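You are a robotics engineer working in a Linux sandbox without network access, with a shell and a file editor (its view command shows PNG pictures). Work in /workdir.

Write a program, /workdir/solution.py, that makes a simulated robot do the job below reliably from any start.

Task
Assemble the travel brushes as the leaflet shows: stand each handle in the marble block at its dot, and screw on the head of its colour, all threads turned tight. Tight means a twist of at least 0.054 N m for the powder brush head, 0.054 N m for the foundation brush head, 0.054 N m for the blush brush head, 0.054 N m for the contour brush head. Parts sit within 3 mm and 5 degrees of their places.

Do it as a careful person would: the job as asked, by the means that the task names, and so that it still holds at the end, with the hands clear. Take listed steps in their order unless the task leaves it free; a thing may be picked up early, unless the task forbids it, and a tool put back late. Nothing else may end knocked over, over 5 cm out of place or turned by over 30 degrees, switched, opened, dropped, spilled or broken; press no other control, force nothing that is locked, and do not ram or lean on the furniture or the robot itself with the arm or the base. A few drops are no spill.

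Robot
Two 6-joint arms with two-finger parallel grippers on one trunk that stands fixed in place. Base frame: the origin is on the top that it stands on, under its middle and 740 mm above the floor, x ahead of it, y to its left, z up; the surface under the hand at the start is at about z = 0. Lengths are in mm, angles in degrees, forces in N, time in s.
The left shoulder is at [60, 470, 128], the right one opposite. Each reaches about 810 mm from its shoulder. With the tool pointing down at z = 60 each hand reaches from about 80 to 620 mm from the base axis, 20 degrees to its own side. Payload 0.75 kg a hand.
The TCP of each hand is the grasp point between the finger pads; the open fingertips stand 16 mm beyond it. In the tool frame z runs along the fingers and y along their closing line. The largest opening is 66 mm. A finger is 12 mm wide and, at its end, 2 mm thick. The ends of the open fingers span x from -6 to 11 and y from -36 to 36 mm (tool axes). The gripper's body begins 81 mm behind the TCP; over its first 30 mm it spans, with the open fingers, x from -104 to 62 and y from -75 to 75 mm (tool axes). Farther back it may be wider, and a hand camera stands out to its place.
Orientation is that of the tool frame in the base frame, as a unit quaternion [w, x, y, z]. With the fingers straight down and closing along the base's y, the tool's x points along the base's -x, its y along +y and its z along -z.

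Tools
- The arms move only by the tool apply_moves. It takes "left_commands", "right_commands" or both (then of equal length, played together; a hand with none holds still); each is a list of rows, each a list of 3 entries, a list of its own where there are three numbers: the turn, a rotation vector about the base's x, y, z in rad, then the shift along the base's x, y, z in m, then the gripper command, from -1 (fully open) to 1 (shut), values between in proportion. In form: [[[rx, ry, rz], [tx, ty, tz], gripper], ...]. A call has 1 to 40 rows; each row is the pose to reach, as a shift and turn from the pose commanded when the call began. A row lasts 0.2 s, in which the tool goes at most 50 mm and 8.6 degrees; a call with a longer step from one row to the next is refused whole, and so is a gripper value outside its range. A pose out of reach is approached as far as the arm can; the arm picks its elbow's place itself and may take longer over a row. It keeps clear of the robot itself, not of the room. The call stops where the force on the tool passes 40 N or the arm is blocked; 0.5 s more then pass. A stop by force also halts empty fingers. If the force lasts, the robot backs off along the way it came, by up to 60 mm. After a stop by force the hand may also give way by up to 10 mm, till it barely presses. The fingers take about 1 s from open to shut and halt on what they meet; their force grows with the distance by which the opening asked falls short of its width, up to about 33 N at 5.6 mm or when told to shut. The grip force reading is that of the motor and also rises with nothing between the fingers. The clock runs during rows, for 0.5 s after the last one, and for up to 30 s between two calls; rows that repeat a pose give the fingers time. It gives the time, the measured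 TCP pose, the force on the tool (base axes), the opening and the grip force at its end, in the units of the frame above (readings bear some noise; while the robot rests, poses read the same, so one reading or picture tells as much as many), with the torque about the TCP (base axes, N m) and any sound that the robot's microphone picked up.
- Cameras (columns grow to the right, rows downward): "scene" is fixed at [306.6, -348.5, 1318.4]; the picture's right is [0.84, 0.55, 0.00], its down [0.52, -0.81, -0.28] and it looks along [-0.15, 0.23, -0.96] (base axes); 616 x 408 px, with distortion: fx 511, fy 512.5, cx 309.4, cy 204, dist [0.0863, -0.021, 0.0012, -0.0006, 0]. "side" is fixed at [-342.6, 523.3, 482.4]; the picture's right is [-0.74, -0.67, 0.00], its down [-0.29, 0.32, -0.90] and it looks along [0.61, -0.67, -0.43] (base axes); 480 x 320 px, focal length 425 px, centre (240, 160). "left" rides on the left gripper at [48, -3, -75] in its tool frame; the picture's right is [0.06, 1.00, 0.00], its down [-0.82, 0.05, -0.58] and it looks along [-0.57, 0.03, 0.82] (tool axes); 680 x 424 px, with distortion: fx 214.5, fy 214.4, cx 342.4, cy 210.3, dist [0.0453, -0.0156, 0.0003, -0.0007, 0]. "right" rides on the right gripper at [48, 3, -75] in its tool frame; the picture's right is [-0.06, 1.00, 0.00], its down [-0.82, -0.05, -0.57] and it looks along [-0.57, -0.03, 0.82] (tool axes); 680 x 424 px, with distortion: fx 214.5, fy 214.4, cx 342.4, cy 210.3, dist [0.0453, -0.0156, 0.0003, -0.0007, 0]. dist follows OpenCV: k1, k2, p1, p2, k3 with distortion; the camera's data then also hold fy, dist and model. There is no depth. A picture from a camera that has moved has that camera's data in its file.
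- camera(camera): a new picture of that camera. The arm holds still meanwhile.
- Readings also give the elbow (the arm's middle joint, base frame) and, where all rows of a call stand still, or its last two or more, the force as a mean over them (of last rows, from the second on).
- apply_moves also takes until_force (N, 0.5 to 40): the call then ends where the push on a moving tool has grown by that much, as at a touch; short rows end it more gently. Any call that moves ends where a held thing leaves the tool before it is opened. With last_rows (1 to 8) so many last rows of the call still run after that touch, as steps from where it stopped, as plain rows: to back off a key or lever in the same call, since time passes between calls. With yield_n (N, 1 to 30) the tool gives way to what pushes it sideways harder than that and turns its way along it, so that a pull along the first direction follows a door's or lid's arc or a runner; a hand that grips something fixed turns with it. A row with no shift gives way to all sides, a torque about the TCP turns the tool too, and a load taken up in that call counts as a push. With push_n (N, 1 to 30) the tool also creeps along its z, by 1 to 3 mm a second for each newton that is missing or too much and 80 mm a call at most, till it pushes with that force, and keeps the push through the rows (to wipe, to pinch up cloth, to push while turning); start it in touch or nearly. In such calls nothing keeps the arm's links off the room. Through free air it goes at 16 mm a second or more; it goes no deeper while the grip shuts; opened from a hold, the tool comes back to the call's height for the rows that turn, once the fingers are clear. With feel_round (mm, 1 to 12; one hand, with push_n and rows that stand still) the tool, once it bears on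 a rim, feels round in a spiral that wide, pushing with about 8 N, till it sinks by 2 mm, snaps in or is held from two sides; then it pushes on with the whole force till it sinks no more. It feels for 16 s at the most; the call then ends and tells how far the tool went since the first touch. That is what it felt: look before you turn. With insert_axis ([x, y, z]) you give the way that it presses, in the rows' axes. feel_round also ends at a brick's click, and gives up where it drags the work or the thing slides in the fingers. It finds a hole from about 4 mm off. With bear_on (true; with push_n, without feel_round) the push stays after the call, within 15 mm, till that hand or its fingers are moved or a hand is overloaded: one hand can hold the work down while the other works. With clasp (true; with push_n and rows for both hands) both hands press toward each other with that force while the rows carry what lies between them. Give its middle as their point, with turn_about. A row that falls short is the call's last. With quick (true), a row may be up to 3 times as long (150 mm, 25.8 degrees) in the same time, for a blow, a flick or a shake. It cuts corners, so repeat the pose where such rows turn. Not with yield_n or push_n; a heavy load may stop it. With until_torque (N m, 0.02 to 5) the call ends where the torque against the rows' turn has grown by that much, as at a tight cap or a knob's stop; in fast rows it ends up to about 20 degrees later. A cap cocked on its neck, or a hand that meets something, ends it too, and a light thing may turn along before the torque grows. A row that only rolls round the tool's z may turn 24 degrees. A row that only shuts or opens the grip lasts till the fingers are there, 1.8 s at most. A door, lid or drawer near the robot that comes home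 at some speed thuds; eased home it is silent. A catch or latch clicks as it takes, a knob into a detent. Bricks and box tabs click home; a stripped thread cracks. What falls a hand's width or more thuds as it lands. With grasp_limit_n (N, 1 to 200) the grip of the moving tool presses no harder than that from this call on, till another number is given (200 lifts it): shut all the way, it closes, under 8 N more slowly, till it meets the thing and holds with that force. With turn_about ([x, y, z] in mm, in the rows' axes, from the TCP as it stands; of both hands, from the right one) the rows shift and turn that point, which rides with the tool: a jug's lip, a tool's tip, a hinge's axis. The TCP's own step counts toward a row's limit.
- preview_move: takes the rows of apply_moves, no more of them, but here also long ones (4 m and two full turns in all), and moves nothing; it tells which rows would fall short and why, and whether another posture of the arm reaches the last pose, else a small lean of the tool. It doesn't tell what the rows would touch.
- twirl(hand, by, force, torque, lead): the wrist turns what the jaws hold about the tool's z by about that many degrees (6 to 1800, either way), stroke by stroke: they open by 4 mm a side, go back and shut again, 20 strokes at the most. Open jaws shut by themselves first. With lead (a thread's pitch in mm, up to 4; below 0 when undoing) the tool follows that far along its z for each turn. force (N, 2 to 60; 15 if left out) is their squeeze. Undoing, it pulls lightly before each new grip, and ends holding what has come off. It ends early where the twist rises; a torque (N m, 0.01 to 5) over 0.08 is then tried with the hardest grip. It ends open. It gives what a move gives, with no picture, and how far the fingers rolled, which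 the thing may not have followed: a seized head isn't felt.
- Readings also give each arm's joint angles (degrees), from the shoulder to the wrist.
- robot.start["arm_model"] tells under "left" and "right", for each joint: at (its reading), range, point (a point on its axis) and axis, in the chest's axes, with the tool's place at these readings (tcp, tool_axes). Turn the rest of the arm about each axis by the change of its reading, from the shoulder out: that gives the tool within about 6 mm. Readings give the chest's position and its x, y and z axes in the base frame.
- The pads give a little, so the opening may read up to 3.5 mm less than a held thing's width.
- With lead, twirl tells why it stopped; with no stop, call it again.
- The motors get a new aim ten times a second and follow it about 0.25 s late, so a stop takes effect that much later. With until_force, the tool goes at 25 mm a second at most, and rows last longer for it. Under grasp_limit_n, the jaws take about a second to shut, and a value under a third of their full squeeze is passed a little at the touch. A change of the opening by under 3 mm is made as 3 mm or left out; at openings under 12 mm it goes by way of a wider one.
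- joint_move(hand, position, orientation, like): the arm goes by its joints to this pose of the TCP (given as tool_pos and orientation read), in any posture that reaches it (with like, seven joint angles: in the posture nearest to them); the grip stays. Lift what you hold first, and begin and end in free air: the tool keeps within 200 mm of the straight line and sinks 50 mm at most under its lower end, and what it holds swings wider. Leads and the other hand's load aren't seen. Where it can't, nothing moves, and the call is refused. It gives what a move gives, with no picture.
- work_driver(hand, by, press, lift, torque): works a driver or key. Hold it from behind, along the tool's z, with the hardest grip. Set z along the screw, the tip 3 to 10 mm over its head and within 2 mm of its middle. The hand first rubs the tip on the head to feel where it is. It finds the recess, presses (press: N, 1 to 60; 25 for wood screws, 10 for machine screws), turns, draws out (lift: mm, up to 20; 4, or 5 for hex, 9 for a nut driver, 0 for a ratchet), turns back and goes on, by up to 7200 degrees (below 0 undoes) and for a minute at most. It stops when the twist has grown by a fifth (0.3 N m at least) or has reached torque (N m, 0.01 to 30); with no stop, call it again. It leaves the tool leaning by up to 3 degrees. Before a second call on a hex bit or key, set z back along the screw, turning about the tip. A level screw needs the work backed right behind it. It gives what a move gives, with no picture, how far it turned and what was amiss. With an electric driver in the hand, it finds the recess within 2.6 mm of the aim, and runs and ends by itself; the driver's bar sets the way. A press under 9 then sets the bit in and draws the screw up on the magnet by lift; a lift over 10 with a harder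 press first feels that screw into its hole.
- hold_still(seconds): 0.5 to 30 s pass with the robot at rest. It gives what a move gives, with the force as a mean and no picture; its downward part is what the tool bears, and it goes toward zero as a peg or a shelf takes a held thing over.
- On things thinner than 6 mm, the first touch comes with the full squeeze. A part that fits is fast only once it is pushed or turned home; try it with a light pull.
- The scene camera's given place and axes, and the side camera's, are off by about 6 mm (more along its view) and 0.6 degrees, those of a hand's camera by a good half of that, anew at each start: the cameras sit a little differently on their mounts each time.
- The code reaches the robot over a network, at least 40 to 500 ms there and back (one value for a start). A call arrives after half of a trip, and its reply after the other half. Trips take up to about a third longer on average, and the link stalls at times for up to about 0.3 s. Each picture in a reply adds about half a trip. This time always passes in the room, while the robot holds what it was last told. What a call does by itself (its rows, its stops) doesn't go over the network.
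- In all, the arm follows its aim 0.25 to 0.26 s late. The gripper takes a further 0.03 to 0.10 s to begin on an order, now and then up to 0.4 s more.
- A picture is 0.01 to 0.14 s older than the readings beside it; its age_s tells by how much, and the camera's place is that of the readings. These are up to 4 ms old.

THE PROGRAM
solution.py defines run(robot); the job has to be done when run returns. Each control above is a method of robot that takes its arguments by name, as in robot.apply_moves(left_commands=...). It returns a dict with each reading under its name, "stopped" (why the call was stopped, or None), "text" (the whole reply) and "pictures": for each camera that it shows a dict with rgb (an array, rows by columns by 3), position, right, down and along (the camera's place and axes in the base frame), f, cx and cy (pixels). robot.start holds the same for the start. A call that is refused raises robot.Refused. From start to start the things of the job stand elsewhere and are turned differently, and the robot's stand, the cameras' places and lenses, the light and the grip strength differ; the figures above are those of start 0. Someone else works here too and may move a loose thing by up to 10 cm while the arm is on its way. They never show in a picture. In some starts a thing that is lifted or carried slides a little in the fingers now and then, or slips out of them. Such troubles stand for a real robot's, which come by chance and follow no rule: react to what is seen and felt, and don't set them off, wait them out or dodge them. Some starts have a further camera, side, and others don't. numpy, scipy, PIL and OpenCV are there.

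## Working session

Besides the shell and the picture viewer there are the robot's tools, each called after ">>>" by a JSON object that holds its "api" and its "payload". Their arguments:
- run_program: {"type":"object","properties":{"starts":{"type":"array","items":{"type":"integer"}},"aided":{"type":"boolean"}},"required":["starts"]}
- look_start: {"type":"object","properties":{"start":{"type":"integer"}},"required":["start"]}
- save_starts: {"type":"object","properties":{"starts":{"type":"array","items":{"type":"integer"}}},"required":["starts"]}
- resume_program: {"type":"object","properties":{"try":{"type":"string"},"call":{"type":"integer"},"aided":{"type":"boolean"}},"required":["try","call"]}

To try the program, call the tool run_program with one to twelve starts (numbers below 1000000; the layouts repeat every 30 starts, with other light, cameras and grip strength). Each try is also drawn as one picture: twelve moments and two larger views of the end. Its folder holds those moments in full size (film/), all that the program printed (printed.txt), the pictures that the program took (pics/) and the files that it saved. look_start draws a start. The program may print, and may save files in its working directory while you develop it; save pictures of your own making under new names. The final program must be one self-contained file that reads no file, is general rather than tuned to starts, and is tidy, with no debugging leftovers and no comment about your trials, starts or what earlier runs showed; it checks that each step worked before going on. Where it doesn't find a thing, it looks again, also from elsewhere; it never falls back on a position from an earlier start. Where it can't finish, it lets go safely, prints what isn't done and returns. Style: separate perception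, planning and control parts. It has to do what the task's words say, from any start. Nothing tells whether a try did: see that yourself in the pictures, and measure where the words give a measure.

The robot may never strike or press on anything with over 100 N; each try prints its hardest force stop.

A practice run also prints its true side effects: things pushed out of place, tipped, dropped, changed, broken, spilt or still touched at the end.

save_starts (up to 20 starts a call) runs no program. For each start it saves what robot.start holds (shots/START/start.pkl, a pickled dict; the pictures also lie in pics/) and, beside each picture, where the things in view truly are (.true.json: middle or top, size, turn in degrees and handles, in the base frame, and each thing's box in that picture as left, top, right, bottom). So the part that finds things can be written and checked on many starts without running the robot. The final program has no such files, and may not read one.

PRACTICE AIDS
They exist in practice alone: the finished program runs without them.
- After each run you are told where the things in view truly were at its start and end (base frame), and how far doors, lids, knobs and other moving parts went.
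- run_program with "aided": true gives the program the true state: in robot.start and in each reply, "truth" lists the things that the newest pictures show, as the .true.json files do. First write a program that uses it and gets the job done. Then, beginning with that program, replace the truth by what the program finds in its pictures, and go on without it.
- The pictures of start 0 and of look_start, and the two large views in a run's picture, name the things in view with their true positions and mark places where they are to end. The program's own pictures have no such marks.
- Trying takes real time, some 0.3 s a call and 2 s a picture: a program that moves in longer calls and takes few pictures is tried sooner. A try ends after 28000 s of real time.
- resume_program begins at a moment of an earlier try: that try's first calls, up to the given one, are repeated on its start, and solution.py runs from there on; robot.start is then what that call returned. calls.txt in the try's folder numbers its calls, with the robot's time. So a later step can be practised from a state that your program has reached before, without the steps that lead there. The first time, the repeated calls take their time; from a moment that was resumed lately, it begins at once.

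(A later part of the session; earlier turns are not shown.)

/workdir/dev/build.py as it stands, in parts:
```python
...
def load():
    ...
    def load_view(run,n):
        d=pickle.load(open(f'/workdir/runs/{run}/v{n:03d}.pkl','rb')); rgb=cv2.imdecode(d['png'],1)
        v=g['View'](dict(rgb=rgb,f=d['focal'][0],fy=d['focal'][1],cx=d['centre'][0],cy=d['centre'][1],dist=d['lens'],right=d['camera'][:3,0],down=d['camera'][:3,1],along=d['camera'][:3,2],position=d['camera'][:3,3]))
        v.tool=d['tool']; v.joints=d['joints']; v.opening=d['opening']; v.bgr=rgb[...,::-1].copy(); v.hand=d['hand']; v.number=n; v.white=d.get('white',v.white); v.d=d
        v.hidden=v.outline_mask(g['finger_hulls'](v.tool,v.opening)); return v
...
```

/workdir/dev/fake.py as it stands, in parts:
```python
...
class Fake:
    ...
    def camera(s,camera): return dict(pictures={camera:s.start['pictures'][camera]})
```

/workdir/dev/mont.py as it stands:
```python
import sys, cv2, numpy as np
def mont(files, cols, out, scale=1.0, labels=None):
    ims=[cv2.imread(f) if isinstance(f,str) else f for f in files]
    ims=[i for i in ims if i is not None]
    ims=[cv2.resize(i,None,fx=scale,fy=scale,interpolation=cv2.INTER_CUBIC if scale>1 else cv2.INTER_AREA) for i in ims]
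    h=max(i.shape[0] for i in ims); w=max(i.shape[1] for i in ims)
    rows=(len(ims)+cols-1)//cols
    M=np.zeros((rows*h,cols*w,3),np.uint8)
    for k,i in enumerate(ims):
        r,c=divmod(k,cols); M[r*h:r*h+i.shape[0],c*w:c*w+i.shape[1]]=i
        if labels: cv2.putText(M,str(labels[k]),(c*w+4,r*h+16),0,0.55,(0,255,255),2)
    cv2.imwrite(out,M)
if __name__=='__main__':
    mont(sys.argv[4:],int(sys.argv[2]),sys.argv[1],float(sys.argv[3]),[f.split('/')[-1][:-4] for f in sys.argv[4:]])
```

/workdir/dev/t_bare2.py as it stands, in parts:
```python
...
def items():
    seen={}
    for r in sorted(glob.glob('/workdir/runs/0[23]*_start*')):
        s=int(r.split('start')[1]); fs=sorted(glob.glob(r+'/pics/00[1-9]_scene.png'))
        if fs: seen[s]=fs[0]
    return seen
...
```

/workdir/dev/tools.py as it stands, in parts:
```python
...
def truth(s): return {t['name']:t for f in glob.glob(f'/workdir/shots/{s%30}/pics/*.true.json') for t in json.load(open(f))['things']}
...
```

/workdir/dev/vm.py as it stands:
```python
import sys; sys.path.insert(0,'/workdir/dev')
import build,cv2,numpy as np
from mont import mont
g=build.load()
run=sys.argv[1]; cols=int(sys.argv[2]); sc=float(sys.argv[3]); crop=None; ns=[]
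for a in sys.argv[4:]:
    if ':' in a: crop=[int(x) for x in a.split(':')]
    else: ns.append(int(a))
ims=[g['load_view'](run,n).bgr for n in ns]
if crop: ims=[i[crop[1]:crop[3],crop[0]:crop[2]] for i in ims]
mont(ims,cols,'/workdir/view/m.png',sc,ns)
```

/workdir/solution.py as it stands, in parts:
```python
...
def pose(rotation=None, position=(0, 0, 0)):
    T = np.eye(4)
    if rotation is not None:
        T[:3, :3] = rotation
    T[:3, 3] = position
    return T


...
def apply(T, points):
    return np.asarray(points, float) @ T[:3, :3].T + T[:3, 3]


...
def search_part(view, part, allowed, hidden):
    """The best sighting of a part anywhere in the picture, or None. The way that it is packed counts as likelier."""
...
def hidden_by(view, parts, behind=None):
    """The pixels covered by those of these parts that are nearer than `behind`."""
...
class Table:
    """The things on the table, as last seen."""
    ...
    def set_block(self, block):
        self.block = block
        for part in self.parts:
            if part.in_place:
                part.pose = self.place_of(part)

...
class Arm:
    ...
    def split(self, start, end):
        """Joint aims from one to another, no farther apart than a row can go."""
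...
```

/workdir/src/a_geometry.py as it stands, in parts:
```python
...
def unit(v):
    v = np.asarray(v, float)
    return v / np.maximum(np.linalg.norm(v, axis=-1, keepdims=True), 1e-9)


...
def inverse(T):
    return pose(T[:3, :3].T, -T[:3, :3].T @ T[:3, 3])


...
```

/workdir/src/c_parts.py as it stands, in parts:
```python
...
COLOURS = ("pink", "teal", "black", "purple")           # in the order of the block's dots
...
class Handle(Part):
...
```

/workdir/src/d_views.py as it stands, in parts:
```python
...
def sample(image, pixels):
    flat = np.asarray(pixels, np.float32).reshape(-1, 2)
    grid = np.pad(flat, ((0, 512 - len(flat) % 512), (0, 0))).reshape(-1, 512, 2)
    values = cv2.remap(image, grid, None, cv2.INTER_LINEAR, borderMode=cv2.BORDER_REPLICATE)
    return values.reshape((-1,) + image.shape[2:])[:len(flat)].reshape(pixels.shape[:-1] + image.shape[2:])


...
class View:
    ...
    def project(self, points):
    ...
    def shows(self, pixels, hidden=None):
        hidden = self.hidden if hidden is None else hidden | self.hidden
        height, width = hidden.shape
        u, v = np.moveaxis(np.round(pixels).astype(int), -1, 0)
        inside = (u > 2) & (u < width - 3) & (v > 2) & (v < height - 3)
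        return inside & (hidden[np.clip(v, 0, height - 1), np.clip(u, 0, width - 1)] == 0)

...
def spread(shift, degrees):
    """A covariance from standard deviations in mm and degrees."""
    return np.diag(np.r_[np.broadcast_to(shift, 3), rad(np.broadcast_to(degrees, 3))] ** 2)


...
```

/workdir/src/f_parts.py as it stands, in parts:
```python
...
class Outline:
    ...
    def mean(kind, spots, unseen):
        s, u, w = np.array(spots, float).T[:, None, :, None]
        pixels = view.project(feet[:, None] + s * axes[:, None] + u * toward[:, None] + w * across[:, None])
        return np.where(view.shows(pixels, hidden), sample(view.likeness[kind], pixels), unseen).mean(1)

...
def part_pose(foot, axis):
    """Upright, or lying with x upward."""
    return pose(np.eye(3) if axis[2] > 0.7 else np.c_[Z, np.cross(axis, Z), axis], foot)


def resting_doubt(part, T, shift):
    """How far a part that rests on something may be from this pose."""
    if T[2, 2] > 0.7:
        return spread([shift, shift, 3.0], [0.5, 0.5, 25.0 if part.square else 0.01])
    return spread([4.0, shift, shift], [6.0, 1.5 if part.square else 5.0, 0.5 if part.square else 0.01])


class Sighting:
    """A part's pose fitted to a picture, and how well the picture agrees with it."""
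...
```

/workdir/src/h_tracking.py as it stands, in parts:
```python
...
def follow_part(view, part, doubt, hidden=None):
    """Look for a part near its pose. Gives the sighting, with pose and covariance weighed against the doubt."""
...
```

>>> {"api": "run_program", "payload": {"starts": [116,113,107,44,118,110,5,12,21,27,59,62], "aided": true}}

```text
start 116: the program ran to its end; ended at 155 s after 68 calls; force stops 0; side effects: none; picture: runs/043_start116/film.png
truly, at the start (base frame, mm): marble block middle [205.0, -41.0, 18.0], turned -32.0 degrees; pink brush handle middle [246.0, 190.0, 19.0], turned -91.0 degrees; teal brush handle middle [248.0, 280.0, 19.0], turned -91.0 degrees; black brush handle middle [245.0, 145.0, 19.0], turned -91.0 degrees; purple brush handle middle [247.0, 235.0, 19.0], turned -91.0 degrees; powder brush head middle [301.0, -305.0, 33.0], turned -92.0 degrees; foundation brush head middle [233.0, -224.0, 30.0], turned -92.0 degrees; blush brush head middle [303.0, -225.0, 29.0], turned -92.0 degrees; contour brush head middle [231.0, -303.0, 26.0], turned -92.0 degrees; leaflet middle [495.0, -176.0, 133.0], turned -92.0 degrees; handle tray middle [248.0, 212.0, 6.0], turned -91.0 degrees; brush head tray middle [267.0, -264.0, 6.0], turned -92.0 degrees; lilac pyjama shorts middle [289.0, 474.0, 34.0], its own corners (two of the hem, then the upper outer ends) [[279.0, 428.0, 1.0], [408.0, 437.0, 1.0], [407.0, 541.0, 5.0], [259.0, 567.0, 2.0]], the middle of its top edge [365.0, 494.0, 1.0], 18% lying open
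truly, at the end (base frame, mm): marble block middle [205.0, -41.0, 18.0], turned -32.0 degrees; pink brush handle middle [246.0, 190.0, 19.0], turned -91.0 degrees; teal brush handle middle [248.0, 280.0, 19.0], turned -91.0 degrees; black brush handle middle [245.0, 145.0, 19.0], turned -91.0 degrees; purple brush handle middle [247.0, 235.0, 19.0], turned -91.0 degrees; powder brush head middle [301.0, -305.0, 33.0], turned -92.0 degrees; foundation brush head middle [233.0, -224.0, 30.0], turned -92.0 degrees; blush brush head middle [303.0, -225.0, 29.0], turned -92.0 degrees; contour brush head middle [231.0, -303.0, 26.0], turned -92.0 degrees; lilac pyjama shorts middle [289.0, 474.0, 34.0], its own corners (two of the hem, then the upper outer ends) [[279.0, 428.0, 1.0], [408.0, 437.0, 1.0], [407.0, 541.0, 5.0], [259.0, 567.0, 2.0]], the middle of its top edge [365.0, 494.0, 1.0], 18% lying open; brush head tray middle [267.0, -264.0, 6.0], turned -92.0 degrees; handle tray middle [248.0, 212.0, 6.0], turned -91.0 degrees; leaflet middle [495.0, -176.0, 133.0], turned -92.0 degrees

start 113: the program ran to its end; ended at 154 s after 68 calls; force stops 0; side effects: none; picture: runs/043_start113/film.png
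truly, at the start (base frame, mm): marble block middle [237.0, -69.0, 18.0], turned -130.0 degrees; pink brush handle middle [226.0, 187.0, 19.0], turned -91.0 degrees; teal brush handle middle [228.0, 277.0, 19.0], turned -91.0 degrees; black brush handle middle [225.0, 142.0, 19.0], turned -91.0 degrees; purple brush handle middle [227.0, 232.0, 19.0], turned -91.0 degrees; powder brush head middle [296.0, -352.0, 33.0], turned -85.0 degrees; foundation brush head middle [219.0, -278.0, 30.0], turned -85.0 degrees; blush brush head middle [289.0, -272.0, 29.0], turned -85.0 degrees; contour brush head middle [226.0, -358.0, 26.0], turned -85.0 degrees; leaflet middle [523.0, -18.0, 133.0], turned -78.0 degrees; handle tray middle [228.0, 210.0, 6.0], turned -91.0 degrees; brush head tray middle [258.0, -315.0, 6.0], turned -85.0 degrees
truly, at the end (base frame, mm): marble block middle [237.0, -69.0, 18.0], turned -130.0 degrees; pink brush handle middle [226.0, 187.0, 19.0], turned -91.0 degrees; teal brush handle middle [228.0, 277.0, 19.0], turned -91.0 degrees; black brush handle middle [225.0, 142.0, 19.0], turned -91.0 degrees; purple brush handle middle [227.0, 232.0, 19.0], turned -91.0 degrees; powder brush head middle [296.0, -352.0, 33.0], turned -85.0 degrees; foundation brush head middle [219.0, -278.0, 30.0], turned -85.0 degrees; blush brush head middle [289.0, -272.0, 29.0], turned -85.0 degrees; contour brush head middle [226.0, -358.0, 26.0], turned -85.0 degrees; lilac pyjama shorts middle [289.0, 474.0, 34.0], its own corners (two of the hem, then the upper outer ends) [[279.0, 428.0, 1.0], [408.0, 437.0, 1.0], [407.0, 542.0, 5.0], [259.0, 567.0, 2.0]], the middle of its top edge [365.0, 494.0, 1.0], 18% lying open; brush head tray middle [258.0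, -315.0, 6.0], turned -85.0 degrees; handle tray middle [228.0, 210.0, 6.0], turned -91.0 degrees; leaflet middle [523.0, -18.0, 133.0], turned -78.0 degrees

start 107: the program ran to its end; ended at 165 s after 72 calls; force stops 0; side effects: none; picture: runs/043_start107/film.png
truly, at the start (base frame, mm): marble block middle [283.0, 44.0, 18.0], turned 53.0 degrees; pink brush handle middle [278.0, 278.0, 19.0], turned -98.0 degrees; teal brush handle middle [291.0, 367.0, 19.0], turned -98.0 degrees; black brush handle middle [272.0, 233.0, 19.0], turned -98.0 degrees; purple brush handle middle [284.0, 322.0, 19.0], turned -98.0 degrees; powder brush head middle [344.0, -205.0, 33.0], turned -90.0 degrees; foundation brush head middle [274.0, -125.0, 30.0], turned -90.0 degrees; blush brush head middle [344.0, -125.0, 29.0], turned -90.0 degrees; contour brush head middle [274.0, -205.0, 26.0], turned -90.0 degrees; handle tray middle [283.0, 300.0, 6.0], turned -98.0 degrees; brush head tray middle [309.0, -165.0, 6.0], turned -90.0 degrees; leaflet middle [563.0, 91.0, 133.0], turned -104.0 degrees; lilac pyjama shorts middle [339.0, 574.0, 34.0], its own corners (two of the hem, then the upper outer ends) [[329.0, 528.0, 1.0], [458.0, 537.0, 1.0], [457.0, 642.0, 5.0], [309.0, 667.0, 2.0]], the middle of its top edge [415.0, 594.0, 1.0], 18% lying open
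truly, at the end (base frame, mm): marble block middle [283.0, 44.0, 18.0], turned 53.0 degrees; pink brush handle middle [278.0, 278.0, 19.0], turned -98.0 degrees; teal brush handle middle [291.0, 367.0, 19.0], turned -98.0 degrees; black brush handle middle [272.0, 233.0, 19.0], turned -98.0 degrees; purple brush handle middle [284.0, 322.0, 19.0], turned -98.0 degrees; powder brush head middle [344.0, -205.0, 33.0], turned -90.0 degrees; foundation brush head middle [274.0, -125.0, 30.0], turned -90.0 degrees; blush brush head middle [344.0, -125.0, 29.0], turned -90.0 degrees; contour brush head middle [274.0, -205.0, 26.0], turned -90.0 degrees; handle tray middle [283.0, 300.0, 6.0], turned -98.0 degrees; lilac pyjama shorts middle [339.0, 574.0, 34.0], its own corners (two of the hem, then the upper outer ends) [[329.0, 528.0, 1.0], [458.0, 537.0, 1.0], [457.0, 642.0, 5.0], [309.0, 667.0, 2.0]], the middle of its top edge [415.0, 594.0, 1.0], 18% lying open; brush head tray middle [309.0, -165.0, 6.0], turned -90.0 degrees; leaflet middle [563.0, 91.0, 133.0], turned -104.0 degrees

start 44: the program ran to its end; ended at 165 s after 68 calls; force stops 0; side effects: none; picture: runs/043_start44/film.png
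truly, at the start (base frame, mm): marble block middle [233.0, -57.0, 18.0], turned -103.0 degrees; pink brush handle middle [181.0, 175.0, 19.0], turned -88.0 degrees; teal brush handle middle [178.0, 265.0, 19.0], turned -88.0 degrees; black brush handle middle [182.0, 130.0, 19.0], turned -88.0 degrees; purple brush handle middle [180.0, 220.0, 19.0], turned -88.0 degrees; powder brush head middle [299.0, -332.0, 33.0], turned -89.0 degrees; foundation brush head middle [227.0, -254.0, 30.0], turned -89.0 degrees; blush brush head middle [297.0, -252.0, 29.0], turned -89.0 degrees; contour brush head middle [229.0, -334.0, 26.0], turned -89.0 degrees; leaflet middle [544.0, -176.0, 133.0], turned -94.0 degrees; brush head tray middle [263.0, -293.0, 6.0], turned -89.0 degrees; handle tray middle [182.0, 198.0, 6.0], turned -88.0 degrees; lilac pyjama shorts middle [289.0, 474.0, 34.0], its own corners (two of the hem, then the upper outer ends) [[279.0, 428.0, 1.0], [408.0, 437.0, 1.0], [407.0, 542.0, 5.0], [259.0, 567.0, 2.0]], the middle of its top edge [365.0, 494.0, 1.0], 18% lying open
truly, at the end (base frame, mm): marble block middle [233.0, -57.0, 18.0], turned -103.0 degrees; pink brush handle middle [181.0, 175.0, 19.0], turned -88.0 degrees; teal brush handle middle [178.0, 265.0, 19.0], turned -88.0 degrees; black brush handle middle [182.0, 130.0, 19.0], turned -88.0 degrees; purple brush handle middle [180.0, 220.0, 19.0], turned -88.0 degrees; powder brush head middle [299.0, -332.0, 33.0], turned -89.0 degrees; foundation brush head middle [227.0, -254.0, 30.0], turned -89.0 degrees; blush brush head middle [297.0, -252.0, 29.0], turned -89.0 degrees; contour brush head middle [229.0, -334.0, 26.0], turned -89.0 degrees; lilac pyjama shorts middle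 [289.0, 474.0, 34.0], its own corners (two of the hem, then the upper outer ends) [[279.0, 428.0, 1.0], [408.0, 437.0, 1.0], [407.0, 542.0, 5.0], [259.0, 567.0, 2.0]], the middle of its top edge [365.0, 494.0, 1.0], 18% lying open; brush head tray middle [263.0, -293.0, 6.0], turned -89.0 degrees; handle tray middle [182.0, 198.0, 6.0], turned -88.0 degrees; leaflet middle [544.0, -176.0, 133.0], turned -94.0 degrees

start 118: the program ran to its end; ended at 161 s after 69 calls; force stops 0; side effects: none; picture: runs/043_start118/film.png
truly, at the start (base frame, mm): marble block middle [205.0, 106.0, 18.0], turned 4.0 degrees; pink brush handle middle [235.0, 294.0, 19.0], turned -88.0 degrees; teal brush handle middle [232.0, 384.0, 19.0], turned -88.0 degrees; black brush handle middle [237.0, 249.0, 19.0], turned -88.0 degrees; purple brush handle middle [233.0, 339.0, 19.0], turned -88.0 degrees; powder brush head middle [295.0, -245.0, 33.0], turned -85.0 degrees; foundation brush head middle [218.0, -171.0, 30.0], turned -85.0 degrees; blush brush head middle [288.0, -165.0, 29.0], turned -85.0 degrees; contour brush head middle [225.0, -251.0, 26.0], turned -85.0 degrees; brush head tray middle [257.0, -208.0, 6.0], turned -85.0 degrees; leaflet middle [549.0, 83.0, 133.0], turned -92.0 degrees; handle tray middle [236.0, 317.0, 6.0], turned -88.0 degrees; lilac pyjama shorts middle [289.0, 574.0, 34.0], its own corners (two of the hem, then the upper outer ends) [[279.0, 528.0, 1.0], [408.0, 537.0, 1.0], [407.0, 641.0, 5.0], [259.0, 667.0, 2.0]], the middle of its top edge [365.0, 594.0, 1.0], 18% lying open
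truly, at the end (base frame, mm): marble block middle [205.0, 106.0, 18.0], turned 4.0 degrees; pink brush handle middle [235.0, 294.0, 19.0], turned -88.0 degrees; teal brush handle middle [232.0, 384.0, 19.0], turned -88.0 degrees; black brush handle middle [237.0, 249.0, 19.0], turned -88.0 degrees; purple brush handle middle [233.0, 339.0, 19.0], turned -88.0 degrees; powder brush head middle [295.0, -245.0, 33.0], turned -85.0 degrees; foundation brush head middle [218.0, -171.0, 30.0], turned -85.0 degrees; blush brush head middle [288.0, -165.0, 29.0], turned -85.0 degrees; contour brush head middle [225.0, -251.0, 26.0], turned -85.0 degrees; handle tray middle [236.0, 317.0, 6.0], turned -88.0 degrees; brush head tray middle [257.0, -208.0, 6.0], turned -85.0 degrees; lilac pyjama shorts middle [289.0, 574.0, 34.0], its own corners (two of the hem, then the upper outer ends) [[279.0, 528.0, 1.0], [408.0, 537.0, 1.0], [407.0, 641.0, 5.0], [259.0, 667.0, 2.0]], the middle of its top edge [365.0, 594.0, 1.0], 18% lying open; leaflet middle [549.0, 83.0, 133.0], turned -92.0 degrees

start 110: the program ran to its end; ended at 188 s after 70 calls; force stops 0; side effects: none; picture: runs/043_start110/film.png
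truly, at the start (base frame, mm): marble block middle [209.0, -31.0, 18.0], turned 16.0 degrees; pink brush handle middle [197.0, 183.0, 19.0], turned -121.0 degrees; teal brush handle middle [243.0, 260.0, 19.0], turned -121.0 degrees; black brush handle middle [173.0, 144.0, 19.0], turned -121.0 degrees; purple brush handle middle [220.0, 221.0, 19.0], turned -121.0 degrees; powder brush head middle [291.0, -310.0, 33.0], turned -83.0 degrees; foundation brush head middle [211.0, -240.0, 30.0], turned -83.0 degrees; blush brush head middle [280.0, -231.0, 29.0], turned -83.0 degrees; contour brush head middle [221.0, -319.0, 26.0], turned -83.0 degrees; leaflet middle [476.0, -81.0, 133.0], turned -98.0 degrees; handle tray middle [210.0, 201.0, 6.0], turned -121.0 degrees; brush head tray middle [251.0, -275.0, 6.0], turned -83.0 degrees; lilac pyjama shorts middle [289.0, 474.0, 34.0], its own corners (two of the hem, then the upper outer ends) [[279.0, 428.0, 1.0], [408.0, 437.0, 1.0], [407.0, 541.0, 5.0], [259.0, 567.0, 2.0]], the middle of its top edge [365.0, 494.0, 1.0], 18% lying open
truly, at the end (base frame, mm): marble block middle [209.0, -31.0, 18.0], turned 16.0 degrees; pink brush handle middle [197.0, 183.0, 19.0], turned -121.0 degrees; teal brush handle middle [243.0, 260.0, 19.0], turned -121.0 degrees; black brush handle middle [173.0, 144.0, 19.0], turned -121.0 degrees; purple brush handle middle [220.0, 221.0, 19.0], turned -121.0 degrees; powder brush head middle [291.0, -310.0, 33.0], turned -83.0 degrees; foundation brush head middle [211.0, -240.0, 30.0], turned -83.0 degrees; blush brush head middle [280.0, -231.0, 29.0], turned -83.0 degrees; contour brush head middle [221.0, -319.0, 26.0], turned -83.0 degrees; lilac pyjama shorts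 middle [289.0, 474.0, 34.0], its own corners (two of the hem, then the upper outer ends) [[279.0, 428.0, 1.0], [408.0, 437.0, 1.0], [407.0, 541.0, 5.0], [259.0, 567.0, 2.0]], the middle of its top edge [365.0, 494.0, 1.0], 18% lying open; brush head tray middle [251.0, -275.0, 6.0], turned -83.0 degrees; handle tray middle [210.0, 201.0, 6.0], turned -121.0 degrees; leaflet middle [476.0, -81.0, 133.0], turned -98.0 degrees

start 5: the program ran to its end; ended at 165 s after 70 calls; force stops 0; side effects: none; picture: runs/043_start5/film.png
truly, at the start (base frame, mm): marble block middle [283.0, -25.0, 18.0], turned 41.0 degrees; pink brush handle middle [265.0, 245.0, 19.0], turned -88.0 degrees; teal brush handle middle [262.0, 335.0, 19.0], turned -88.0 degrees; black brush handle middle [266.0, 200.0, 19.0], turned -88.0 degrees; purple brush handle middle [264.0, 290.0, 19.0], turned -88.0 degrees; powder brush head middle [351.0, -325.0, 33.0], turned -88.0 degrees; foundation brush head middle [279.0, -246.0, 30.0], turned -88.0 degrees; blush brush head middle [349.0, -245.0, 29.0], turned -88.0 degrees; contour brush head middle [281.0, -326.0, 26.0], turned -88.0 degrees; brush head tray middle [315.0, -286.0, 6.0], turned -88.0 degrees; leaflet middle [562.0, 14.0, 133.0], turned -80.0 degrees; handle tray middle [266.0, 267.0, 6.0], turned -88.0 degrees
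truly, at the end (base frame, mm): marble block middle [283.0, -25.0, 18.0], turned 41.0 degrees; pink brush handle middle [265.0, 245.0, 19.0], turned -88.0 degrees; teal brush handle middle [262.0, 335.0, 19.0], turned -88.0 degrees; black brush handle middle [266.0, 200.0, 19.0], turned -88.0 degrees; purple brush handle middle [264.0, 290.0, 19.0], turned -88.0 degrees; powder brush head middle [351.0, -325.0, 33.0], turned -88.0 degrees; foundation brush head middle [279.0, -246.0, 30.0], turned -88.0 degrees; blush brush head middle [349.0, -245.0, 29.0], turned -88.0 degrees; contour brush head middle [281.0, -326.0, 26.0], turned -88.0 degrees; brush head tray middle [315.0, -286.0, 6.0], turned -88.0 degrees; lilac pyjama shorts middle [339.0, 524.0, 34.0], its own corners (two of the hem, then the upper outer ends) [[329.0, 478.0, 1.0], [458.0, 487.0, 1.0], [457.0, 591.0, 5.0], [309.0, 617.0, 2.0]], the middle of its top edge [415.0, 544.0, 1.0], 18% lying open; handle tray middle [266.0, 267.0, 6.0], turned -88.0 degrees; leaflet middle [562.0, 14.0, 133.0], turned -80.0 degrees

start 12: the program ran to its end; ended at 156 s after 68 calls; force stops 0; side effects: none; picture: runs/043_start12/film.png
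truly, at the start (base frame, mm): marble block middle [256.0, 13.0, 18.0], turned 138.0 degrees; pink brush handle middle [260.0, 239.0, 19.0], turned -83.0 degrees; teal brush handle middle [249.0, 329.0, 19.0], turned -83.0 degrees; black brush handle middle [266.0, 195.0, 19.0], turned -83.0 degrees; purple brush handle middle [255.0, 284.0, 19.0], turned -83.0 degrees; powder brush head middle [330.0, -311.0, 33.0], turned -96.0 degrees; foundation brush head middle [268.0, -224.0, 30.0], turned -96.0 degrees; blush brush head middle [337.0, -231.0, 29.0], turned -96.0 degrees; contour brush head middle [260.0, -304.0, 26.0], turned -96.0 degrees; leaflet middle [535.0, -85.0, 133.0], turned -96.0 degrees; brush head tray middle [299.0, -267.0, 6.0], turned -96.0 degrees; handle tray middle [259.0, 262.0, 6.0], turned -83.0 degrees
truly, at the end (base frame, mm): marble block middle [256.0, 13.0, 18.0], turned 138.0 degrees; pink brush handle middle [260.0, 239.0, 19.0], turned -83.0 degrees; teal brush handle middle [249.0, 329.0, 19.0], turned -83.0 degrees; black brush handle middle [266.0, 195.0, 19.0], turned -83.0 degrees; purple brush handle middle [255.0, 284.0, 19.0], turned -83.0 degrees; powder brush head middle [330.0, -311.0, 33.0], turned -96.0 degrees; foundation brush head middle [268.0, -224.0, 30.0], turned -96.0 degrees; blush brush head middle [337.0, -231.0, 29.0], turned -96.0 degrees; contour brush head middle [260.0, -304.0, 26.0], turned -96.0 degrees; lilac pyjama shorts middle [339.0, 524.0, 34.0], its own corners (two of the hem, then the upper outer ends) [[329.0, 478.0, 1.0], [458.0, 487.0, 1.0], [457.0, 592.0, 5.0], [309.0, 617.0, 2.0]], the middle of its top edge [415.0, 544.0, 1.0], 18% lying open; brush head tray middle [299.0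, -267.0, 6.0], turned -96.0 degrees; handle tray middle [259.0, 262.0, 6.0], turned -83.0 degrees; leaflet middle [535.0, -85.0, 133.0], turned -96.0 degrees

start 21: the program ran to its end; ended at 179 s after 70 calls; force stops 0; side effects: none; picture: runs/043_start21/film.png
truly, at the start (base frame, mm): marble block middle [229.0, -47.0, 18.0], turned -92.0 degrees; pink brush handle middle [215.0, 194.0, 19.0], turned -91.0 degrees; teal brush handle middle [217.0, 284.0, 19.0], turned -91.0 degrees; black brush handle middle [214.0, 149.0, 19.0], turned -91.0 degrees; purple brush handle middle [216.0, 239.0, 19.0], turned -91.0 degrees; powder brush head middle [294.0, -315.0, 33.0], turned -90.0 degrees; foundation brush head middle [225.0, -234.0, 30.0], turned -90.0 degrees; blush brush head middle [295.0, -235.0, 29.0], turned -90.0 degrees; contour brush head middle [224.0, -314.0, 26.0], turned -90.0 degrees; handle tray middle [217.0, 217.0, 6.0], turned -91.0 degrees; brush head tray middle [259.0, -275.0, 6.0], turned -90.0 degrees; leaflet middle [541.0, -12.0, 133.0], turned -100.0 degrees; lilac pyjama shorts middle [289.0, 474.0, 33.0], its own corners (two of the hem, then the upper outer ends) [[279.0, 428.0, 1.0], [408.0, 437.0, 1.0], [407.0, 541.0, 5.0], [259.0, 567.0, 2.0]], the middle of its top edge [365.0, 494.0, 1.0], 18% lying open
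truly, at the end (base frame, mm): marble block middle [229.0, -47.0, 18.0], turned -92.0 degrees; pink brush handle middle [215.0, 194.0, 19.0], turned -91.0 degrees; teal brush handle middle [217.0, 284.0, 19.0], turned -91.0 degrees; black brush handle middle [214.0, 149.0, 19.0], turned -91.0 degrees; purple brush handle middle [216.0, 239.0, 19.0], turned -91.0 degrees; powder brush head middle [294.0, -315.0, 33.0], turned -90.0 degrees; foundation brush head middle [225.0, -234.0, 30.0], turned -90.0 degrees; blush brush head middle [295.0, -235.0, 29.0], turned -90.0 degrees; contour brush head middle [224.0, -314.0, 26.0], turned -90.0 degrees; lilac pyjama shorts middle [289.0, 474.0, 33.0], its own corners (two of the hem, then the upper outer ends) [[279.0, 428.0, 1.0], [408.0, 437.0, 1.0], [407.0, 541.0, 5.0], [259.0, 567.0, 2.0]], the middle of its top edge [365.0, 494.0, 1.0], 18% lying open; brush head tray middle [259.0, -275.0, 6.0], turned -90.0 degrees; handle tray middle [217.0, 217.0, 6.0], turned -91.0 degrees; leaflet middle [541.0, -12.0, 133.0], turned -100.0 degrees

start 27: the program ran to its end; ended at 143 s after 67 calls; force stops 0; side effects: none; picture: runs/043_start27/film.png
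truly, at the start (base frame, mm): marble block middle [246.0, -48.0, 18.0], turned -91.0 degrees; pink brush handle middle [237.0, 183.0, 19.0], turned -85.0 degrees; teal brush handle middle [229.0, 273.0, 19.0], turned -85.0 degrees; black brush handle middle [241.0, 138.0, 19.0], turned -85.0 degrees; purple brush handle middle [233.0, 228.0, 19.0], turned -85.0 degrees; powder brush head middle [284.0, -372.0, 33.0], turned -101.0 degrees; foundation brush head middle [230.0, -280.0, 30.0], turned -101.0 degrees; blush brush head middle [298.0, -293.0, 29.0], turned -101.0 degrees; contour brush head middle [215.0, -359.0, 26.0], turned -101.0 degrees; leaflet middle [534.0, -75.0, 133.0], turned -97.0 degrees; brush head tray middle [257.0, -326.0, 6.0], turned -101.0 degrees; handle tray middle [237.0, 206.0, 6.0], turned -85.0 degrees; lilac pyjama shorts middle [289.0, 474.0, 34.0], its own corners (two of the hem, then the upper outer ends) [[279.0, 428.0, 1.0], [408.0, 437.0, 1.0], [407.0, 542.0, 5.0], [259.0, 567.0, 2.0]], the middle of its top edge [365.0, 494.0, 1.0], 18% lying open
truly, at the end (base frame, mm): marble block middle [246.0, -48.0, 18.0], turned -91.0 degrees; pink brush handle middle [237.0, 183.0, 19.0], turned -85.0 degrees; teal brush handle middle [229.0, 273.0, 19.0], turned -85.0 degrees; black brush handle middle [241.0, 138.0, 19.0], turned -85.0 degrees; purple brush handle middle [233.0, 228.0, 19.0], turned -85.0 degrees; powder brush head middle [284.0, -372.0, 33.0], turned -101.0 degrees; foundation brush head middle [230.0, -280.0, 30.0], turned -101.0 degrees; blush brush head middle [298.0, -293.0, 29.0], turned -101.0 degrees; contour brush head middle [215.0, -359.0, 26.0], turned -101.0 degrees; lilac pyjama shorts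 middle [289.0, 474.0, 34.0], its own corners (two of the hem, then the upper outer ends) [[279.0, 428.0, 1.0], [408.0, 437.0, 1.0], [407.0, 542.0, 5.0], [259.0, 567.0, 2.0]], the middle of its top edge [365.0, 494.0, 1.0], 18% lying open; brush head tray middle [257.0, -326.0, 6.0], turned -101.0 degrees; handle tray middle [237.0, 206.0, 6.0], turned -85.0 degrees; leaflet middle [534.0, -75.0, 133.0], turned -97.0 degrees

start 59: the program ran to its end; ended at 162 s after 68 calls; force stops 0; side effects: none; picture: runs/043_start59/film.png
truly, at the start (base frame, mm): marble block middle [259.0, -40.0, 18.0], turned -95.0 degrees; pink brush handle middle [220.0, 184.0, 19.0], turned -99.0 degrees; teal brush handle middle [233.0, 273.0, 19.0], turned -99.0 degrees; black brush handle middle [213.0, 139.0, 19.0], turned -99.0 degrees; purple brush handle middle [226.0, 228.0, 19.0], turned -99.0 degrees; powder brush head middle [299.0, -345.0, 33.0], turned -85.0 degrees; foundation brush head middle [222.0, -272.0, 30.0], turned -85.0 degrees; blush brush head middle [292.0, -266.0, 29.0], turned -85.0 degrees; contour brush head middle [229.0, -351.0, 26.0], turned -85.0 degrees; leaflet middle [540.0, -89.0, 133.0], turned -91.0 degrees; brush head tray middle [260.0, -309.0, 6.0], turned -85.0 degrees; handle tray middle [225.0, 206.0, 6.0], turned -99.0 degrees; lilac pyjama shorts middle [289.0, 474.0, 34.0], its own corners (two of the hem, then the upper outer ends) [[279.0, 428.0, 1.0], [408.0, 437.0, 1.0], [407.0, 541.0, 5.0], [259.0, 567.0, 2.0]], the middle of its top edge [365.0, 494.0, 1.0], 18% lying open
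truly, at the end (base frame, mm): marble block middle [259.0, -40.0, 18.0], turned -95.0 degrees; pink brush handle middle [220.0, 184.0, 19.0], turned -99.0 degrees; teal brush handle middle [233.0, 273.0, 19.0], turned -99.0 degrees; black brush handle middle [213.0, 139.0, 19.0], turned -99.0 degrees; purple brush handle middle [226.0, 228.0, 19.0], turned -99.0 degrees; powder brush head middle [299.0, -345.0, 33.0], turned -85.0 degrees; foundation brush head middle [222.0, -272.0, 30.0], turned -85.0 degrees; blush brush head middle [292.0, -266.0, 29.0], turned -85.0 degrees; contour brush head middle [229.0, -351.0, 26.0], turned -85.0 degrees; lilac pyjama shorts middle [289.0, 474.0, 34.0], its own corners (two of the hem, then the upper outer ends) [[279.0, 428.0, 1.0], [408.0, 437.0, 1.0], [407.0, 541.0, 5.0], [259.0, 567.0, 2.0]], the middle of its top edge [365.0, 494.0, 1.0], 18% lying open; brush head tray middle [260.0, -309.0, 6.0], turned -85.0 degrees; handle tray middle [225.0, 206.0, 6.0], turned -99.0 degrees; leaflet middle [540.0, -89.0, 133.0], turned -91.0 degrees

start 62: the program ran to its end; ended at 157 s after 70 calls; force stops 0; side effects: none; picture: runs/043_start62/film.png
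truly, at the start (base frame, mm): marble block middle [252.0, -50.0, 18.0], turned -30.0 degrees; pink brush handle middle [257.0, 190.0, 19.0], turned -71.0 degrees; teal brush handle middle [228.0, 275.0, 19.0], turned -71.0 degrees; black brush handle middle [271.0, 147.0, 19.0], turned -71.0 degrees; purple brush handle middle [243.0, 232.0, 19.0], turned -71.0 degrees; powder brush head middle [335.0, -354.0, 33.0], turned -92.0 degrees; foundation brush head middle [268.0, -271.0, 30.0], turned -92.0 degrees; blush brush head middle [338.0, -274.0, 29.0], turned -92.0 degrees; contour brush head middle [265.0, -351.0, 26.0], turned -92.0 degrees; brush head tray middle [301.0, -312.0, 6.0], turned -92.0 degrees; handle tray middle [251.0, 211.0, 6.0], turned -71.0 degrees; leaflet middle [539.0, -116.0, 133.0], turned -76.0 degrees; lilac pyjama shorts middle [339.0, 474.0, 34.0], its own corners (two of the hem, then the upper outer ends) [[329.0, 428.0, 1.0], [458.0, 437.0, 1.0], [457.0, 541.0, 5.0], [309.0, 567.0, 2.0]], the middle of its top edge [415.0, 494.0, 1.0], 18% lying open
truly, at the end (base frame, mm): marble block middle [252.0, -50.0, 18.0], turned -30.0 degrees; pink brush handle middle [257.0, 190.0, 19.0], turned -71.0 degrees; teal brush handle middle [228.0, 275.0, 19.0], turned -71.0 degrees; black brush handle middle [271.0, 147.0, 19.0], turned -71.0 degrees; purple brush handle middle [243.0, 232.0, 19.0], turned -71.0 degrees; powder brush head middle [335.0, -354.0, 33.0], turned -92.0 degrees; foundation brush head middle [268.0, -271.0, 30.0], turned -92.0 degrees; blush brush head middle [338.0, -274.0, 29.0], turned -92.0 degrees; contour brush head middle [265.0, -351.0, 26.0], turned -92.0 degrees; lilac pyjama shorts middle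 [339.0, 474.0, 34.0], its own corners (two of the hem, then the upper outer ends) [[329.0, 428.0, 1.0], [458.0, 437.0, 1.0], [457.0, 541.0, 5.0], [309.0, 567.0, 2.0]], the middle of its top edge [415.0, 494.0, 1.0], 18% lying open; brush head tray middle [301.0, -312.0, 6.0], turned -92.0 degrees; handle tray middle [251.0, 211.0, 6.0], turned -71.0 degrees; leaflet middle [539.0, -116.0, 133.0], turned -76.0 degrees
```

```bash
cd /workdir && cp old/final_042.py solution.py && nproc && cat > dev/t_dir.py <<'E'
"""search results on the tray dataset (run 043): per view index and colour: ok / REV / false / -"""
import sys,glob,pickle,numpy as np
sys.path.insert(0,'/workdir/dev')
import build,cv2
from multiprocessing import Pool
cv2.setNumThreads(1)
g=build.load(); g['note']=lambda *a,**k:None; globals().update({k:v for k,v in g.items() if not k.startswith('__')})
cols=sys.argv[1].split(',') if len(sys.argv)>1 else ['black']
def one(run):
    true,tags=pickle.load(open(f'/workdir/runs/{run}/truth.pkl','rb')); out=[]
    for n,tag in tags.items():
        if tag!='search': continue
        v=load_view(run,n); table=Table(); table.set_block(v.d['block'])
        for c in cols:
            h=table.handles[c]
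            s=search_part(v,h,table.may_hold,hidden_by(v,[]))
            if s is None: out.append((n,c,'-',0,0,0)); continue
            d=np.linalg.norm((apply(s.pose,Z*35)-apply(true[c],Z*35))[:2]); dot=s.pose[:3,2]@true[c][:3,2]
            out.append((n,c,'ok' if d<18 and dot>.97 else 'REV' if d<25 and dot<-.9 else 'FALSE',s.edges,s.colours,d))
    return run,out
if __name__=='__main__':
    runs=[r.split('/')[-1] for r in sorted(glob.glob('/workdir/runs/043_*'))]
    tot={}
    for run,out in Pool(6).map(one,runs):
        for c in cols:
            print(run[9:].ljust(4),c[:3],' '.join(('%s%d/%d'%({'ok':'','REV':'R','FALSE':'F'}[k],min(e*100,99),min(col*100,99)) if k!='-' else '-').ljust(7) for n,cc,k,e,col,d in out if cc==c))
        for o in out: tot[o[1],o[2]]=tot.get((o[1],o[2]),0)+1
    print(sorted(tot.items()))
E
time OMP_NUM_THREADS=1 python3 dev/t_dir.py black
```

```text
2
107  bla 89/61   90/67   78/83   -       92/56   76/89   92/92   93/62   96/72  
110  bla -       -       -       -       60/36   82/42   R95/31  65/46   -      
113  bla -       -       63/53   -       85/66   -       89/85   77/61   68/95  
116  bla -       -       61/64   -       -       -       86/74   76/97   70/99  
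118  bla 97/68   90/81   80/99   60/33   98/49   82/93   92/99   99/56   91/95  
12   bla 92/90   86/45   72/68   -       97/66   83/91   86/91   98/75   91/99  
21   bla 90/60   -       81/44   -       83/98   -       90/95   78/99   67/98  
27   bla -       -       -       88/88   58/32   83/71   81/87   77/98  
44   bla -       -       -       -       83/95   -       -       91/86   -      
5    bla 89/85   -       88/81   70/59   95/68   93/93   77/99   92/66   94/99  
59   bla -       -       81/48   -       84/93   58/53   90/98   86/97   -      
62   bla -       67/64   -       -       92/96   91/49   59/76   76/99   94/96  
[(('black', '-'), 37), (('black', 'REV'), 1), (('black', 'ok'), 69)]
real	0m26.010s
user	0m46.574s
sys	0m3.525s
```

```bash
cd /workdir && python3 - <<'E'
import pickle
for r in ('116','110','44'):
    true,tags=pickle.load(open(f'runs/043_start{r}/truth.pkl','rb')); print(r,tags)
E
python3 dev/vm.py 043_start116 3 1 13 14 15 16 17 18 19 20 21 22 23 100:0:580:220
```

```text
116 {13: 'search', 14: 'search', 15: 'search', 16: 'search', 17: 'search', 18: 'search', 19: 'search', 20: 'search', 21: 'search', 22: 'near0', 23: 'near1'}
110 {13: 'search', 14: 'search', 15: 'search', 16: 'search', 17: 'search', 18: 'search', 19: 'search', 20: 'search', 21: 'search', 22: 'near0', 23: 'near1'}
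44 {13: 'search', 14: 'search', 15: 'search', 16: 'search', 17: 'search', 18: 'search', 19: 'search', 20: 'search', 21: 'search', 22: 'near0', 23: 'near1'}
```

View /workdir/view/m.png

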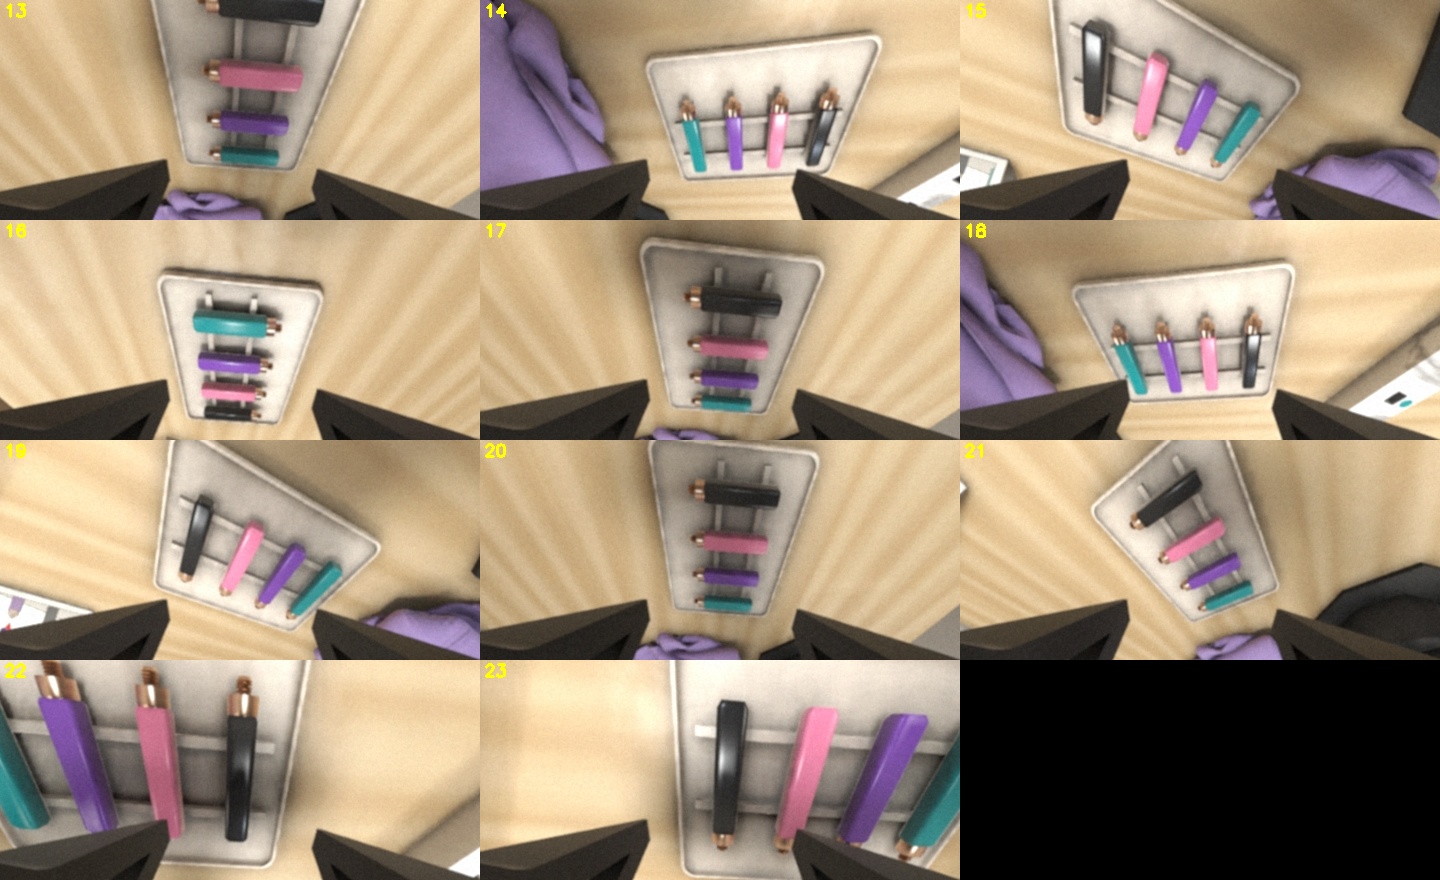

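```bash
cd /workdir && cat > dev/t_dir2.py <<'E'
import sys,glob,pickle,numpy as np
sys.path.insert(0,'/workdir/dev')
import build,cv2
from multiprocessing import Pool
cv2.setNumThreads(1)
g=build.load(); g['note']=lambda *a,**k:None; globals().update({k:v for k,v in g.items() if not k.startswith('__')})
def flip(T): return part_pose(apply(T,Z*70),-T[:3,2])
def reds(v,h,T):
    eye=apply(inverse(T),v.camera[:3,3]); toward=unit(eye*[1,1,0])
    out=[]
    for hs in (np.linspace(72,78,5),np.linspace(-8,-2,5)):
        pts=np.array([Z*s+(0.8*toward+a*np.cross(Z,toward))*7.75 for s in hs for a in np.linspace(-.6,.6,7)])
        px=v.project(apply(T,pts)); ok=v.shows(px)
        if ok.mean()<.5: out+=[np.nan]*2; continue
        t=sample(v.tones,px)[ok]; out+=[np.percentile(t[:,0],70),np.percentile(t[:,1],30)]
    return out
def one(run):
    true,tags=pickle.load(open(f'/workdir/runs/{run}/truth.pkl','rb')); out=[]
    for n,tag in tags.items():
        v=load_view(run,n)
        for c in COLOURS:
            if tag!='search' and c!='black': continue
            h=Handle(c); h.pose=true[c]
            if v.shows(v.project(apply(h.pose,[Z*0,Z*35,Z*70]))).mean()<.6: continue
            a=follow_part(v,h,resting_doubt(h,h.pose,3.)+spread(6.5,.8))
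            if a.edges<.45: out.append((run,n,tag,c,None)); continue
            f=flip(a.pose); b=Sighting(v,h,f,resting_doubt(h,f,2.),(4,3,2,2))
            out.append((run,n,tag,c,[a.edges,a.colours,b.edges,b.colours,*reds(v,h,a.pose),*reds(v,h,b.pose)]))
    return out
if __name__=='__main__':
    runs=[r.split('/')[-1] for r in sorted(glob.glob('/workdir/runs/043_*'))]
    R=sum(Pool(2).map(one,runs),[]); pickle.dump(R,open('/workdir/dev/dir2.pkl','wb'))
    np.set_printoptions(precision=2,suppress=True,linewidth=200)
    for c in COLOURS:
        for tag in ('search','near0','near1'):
            A=np.array([r[4] for r in R if r[3]==c and r[2]==tag and r[4] is not None]); 
            if not len(A): continue
            q=lambda x: np.nanpercentile(x,[0,5,50,95,100])
            print(c,tag,len(A),'lost',sum(1 for r in R if r[3]==c and r[2]==tag and r[4] is None),'\n  dEdges',q(A[:,0]-A[:,2]),'dCol',q(A[:,1]-A[:,3]),'\n  dRed true',q(A[:,4]-A[:,6]),'dRed rev',q(A[:,8]-A[:,10]),'red',q(A[:,4]))
E
time OMP_NUM_THREADS=1 python3 dev/t_dir2.py
```

```text
pink search 107 lost 0 
  dEdges [-0.11 -0.    0.16  0.24  0.29] dCol [0.01 0.27 0.66 0.85 0.85] 
  dRed true [-0.23 -0.2   0.16  0.22  0.24] dRed rev [-0.25 -0.21 -0.15  0.25  0.31] red [0.18 0.2  0.24 0.29 0.32]
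teal search 104 lost 0 
  dEdges [-0.12 -0.03  0.14  0.25  0.34] dCol [0.13 0.18 0.5  0.79 0.85] 
  dRed true [0.09 0.12 0.17 0.24 0.51] dRed rev [-0.4  -0.25 -0.17 -0.12 -0.1 ] red [0.11 0.15 0.2  0.27 0.3 ]
black search 96 lost 3 
  dEdges [-0.18 -0.03  0.17  0.29  0.35] dCol [0.02 0.08 0.43 0.78 0.85] 
  dRed true [0.11 0.13 0.19 0.23 0.28] dRed rev [-0.29 -0.25 -0.18 -0.13 -0.1 ] red [0.17 0.18 0.23 0.29 0.32]
black near0 12 lost 0 
  dEdges [0.14 0.15 0.19 0.25 0.26] dCol [0.24 0.27 0.34 0.64 0.7 ] 
  dRed true [0.16 0.17 0.2  0.21 0.22] dRed rev [-0.22 -0.21 -0.2  -0.17 -0.16] red [0.22 0.22 0.23 0.25 0.26]
black near1 12 lost 0 
  dEdges [0.16 0.16 0.19 0.25 0.28] dCol [0.35 0.46 0.6  0.66 0.68] 
  dRed true [0.14 0.17 0.19 0.21 0.21] dRed rev [-0.21 -0.21 -0.2  -0.17 -0.14] red [0.2  0.21 0.23 0.24 0.25]
purple search 106 lost 1 
  dEdges [-0.08 -0.03  0.17  0.26  0.34] dCol [0.14 0.3  0.61 0.83 0.85] 
  dRed true [-0.07 -0.02  0.18  0.24  0.27] dRed rev [-0.26 -0.23 -0.18  0.02  0.11] red [0.17 0.19 0.23 0.29 0.31]
real	0m36.982s
user	1m7.673s
sys	0m0.187s
```

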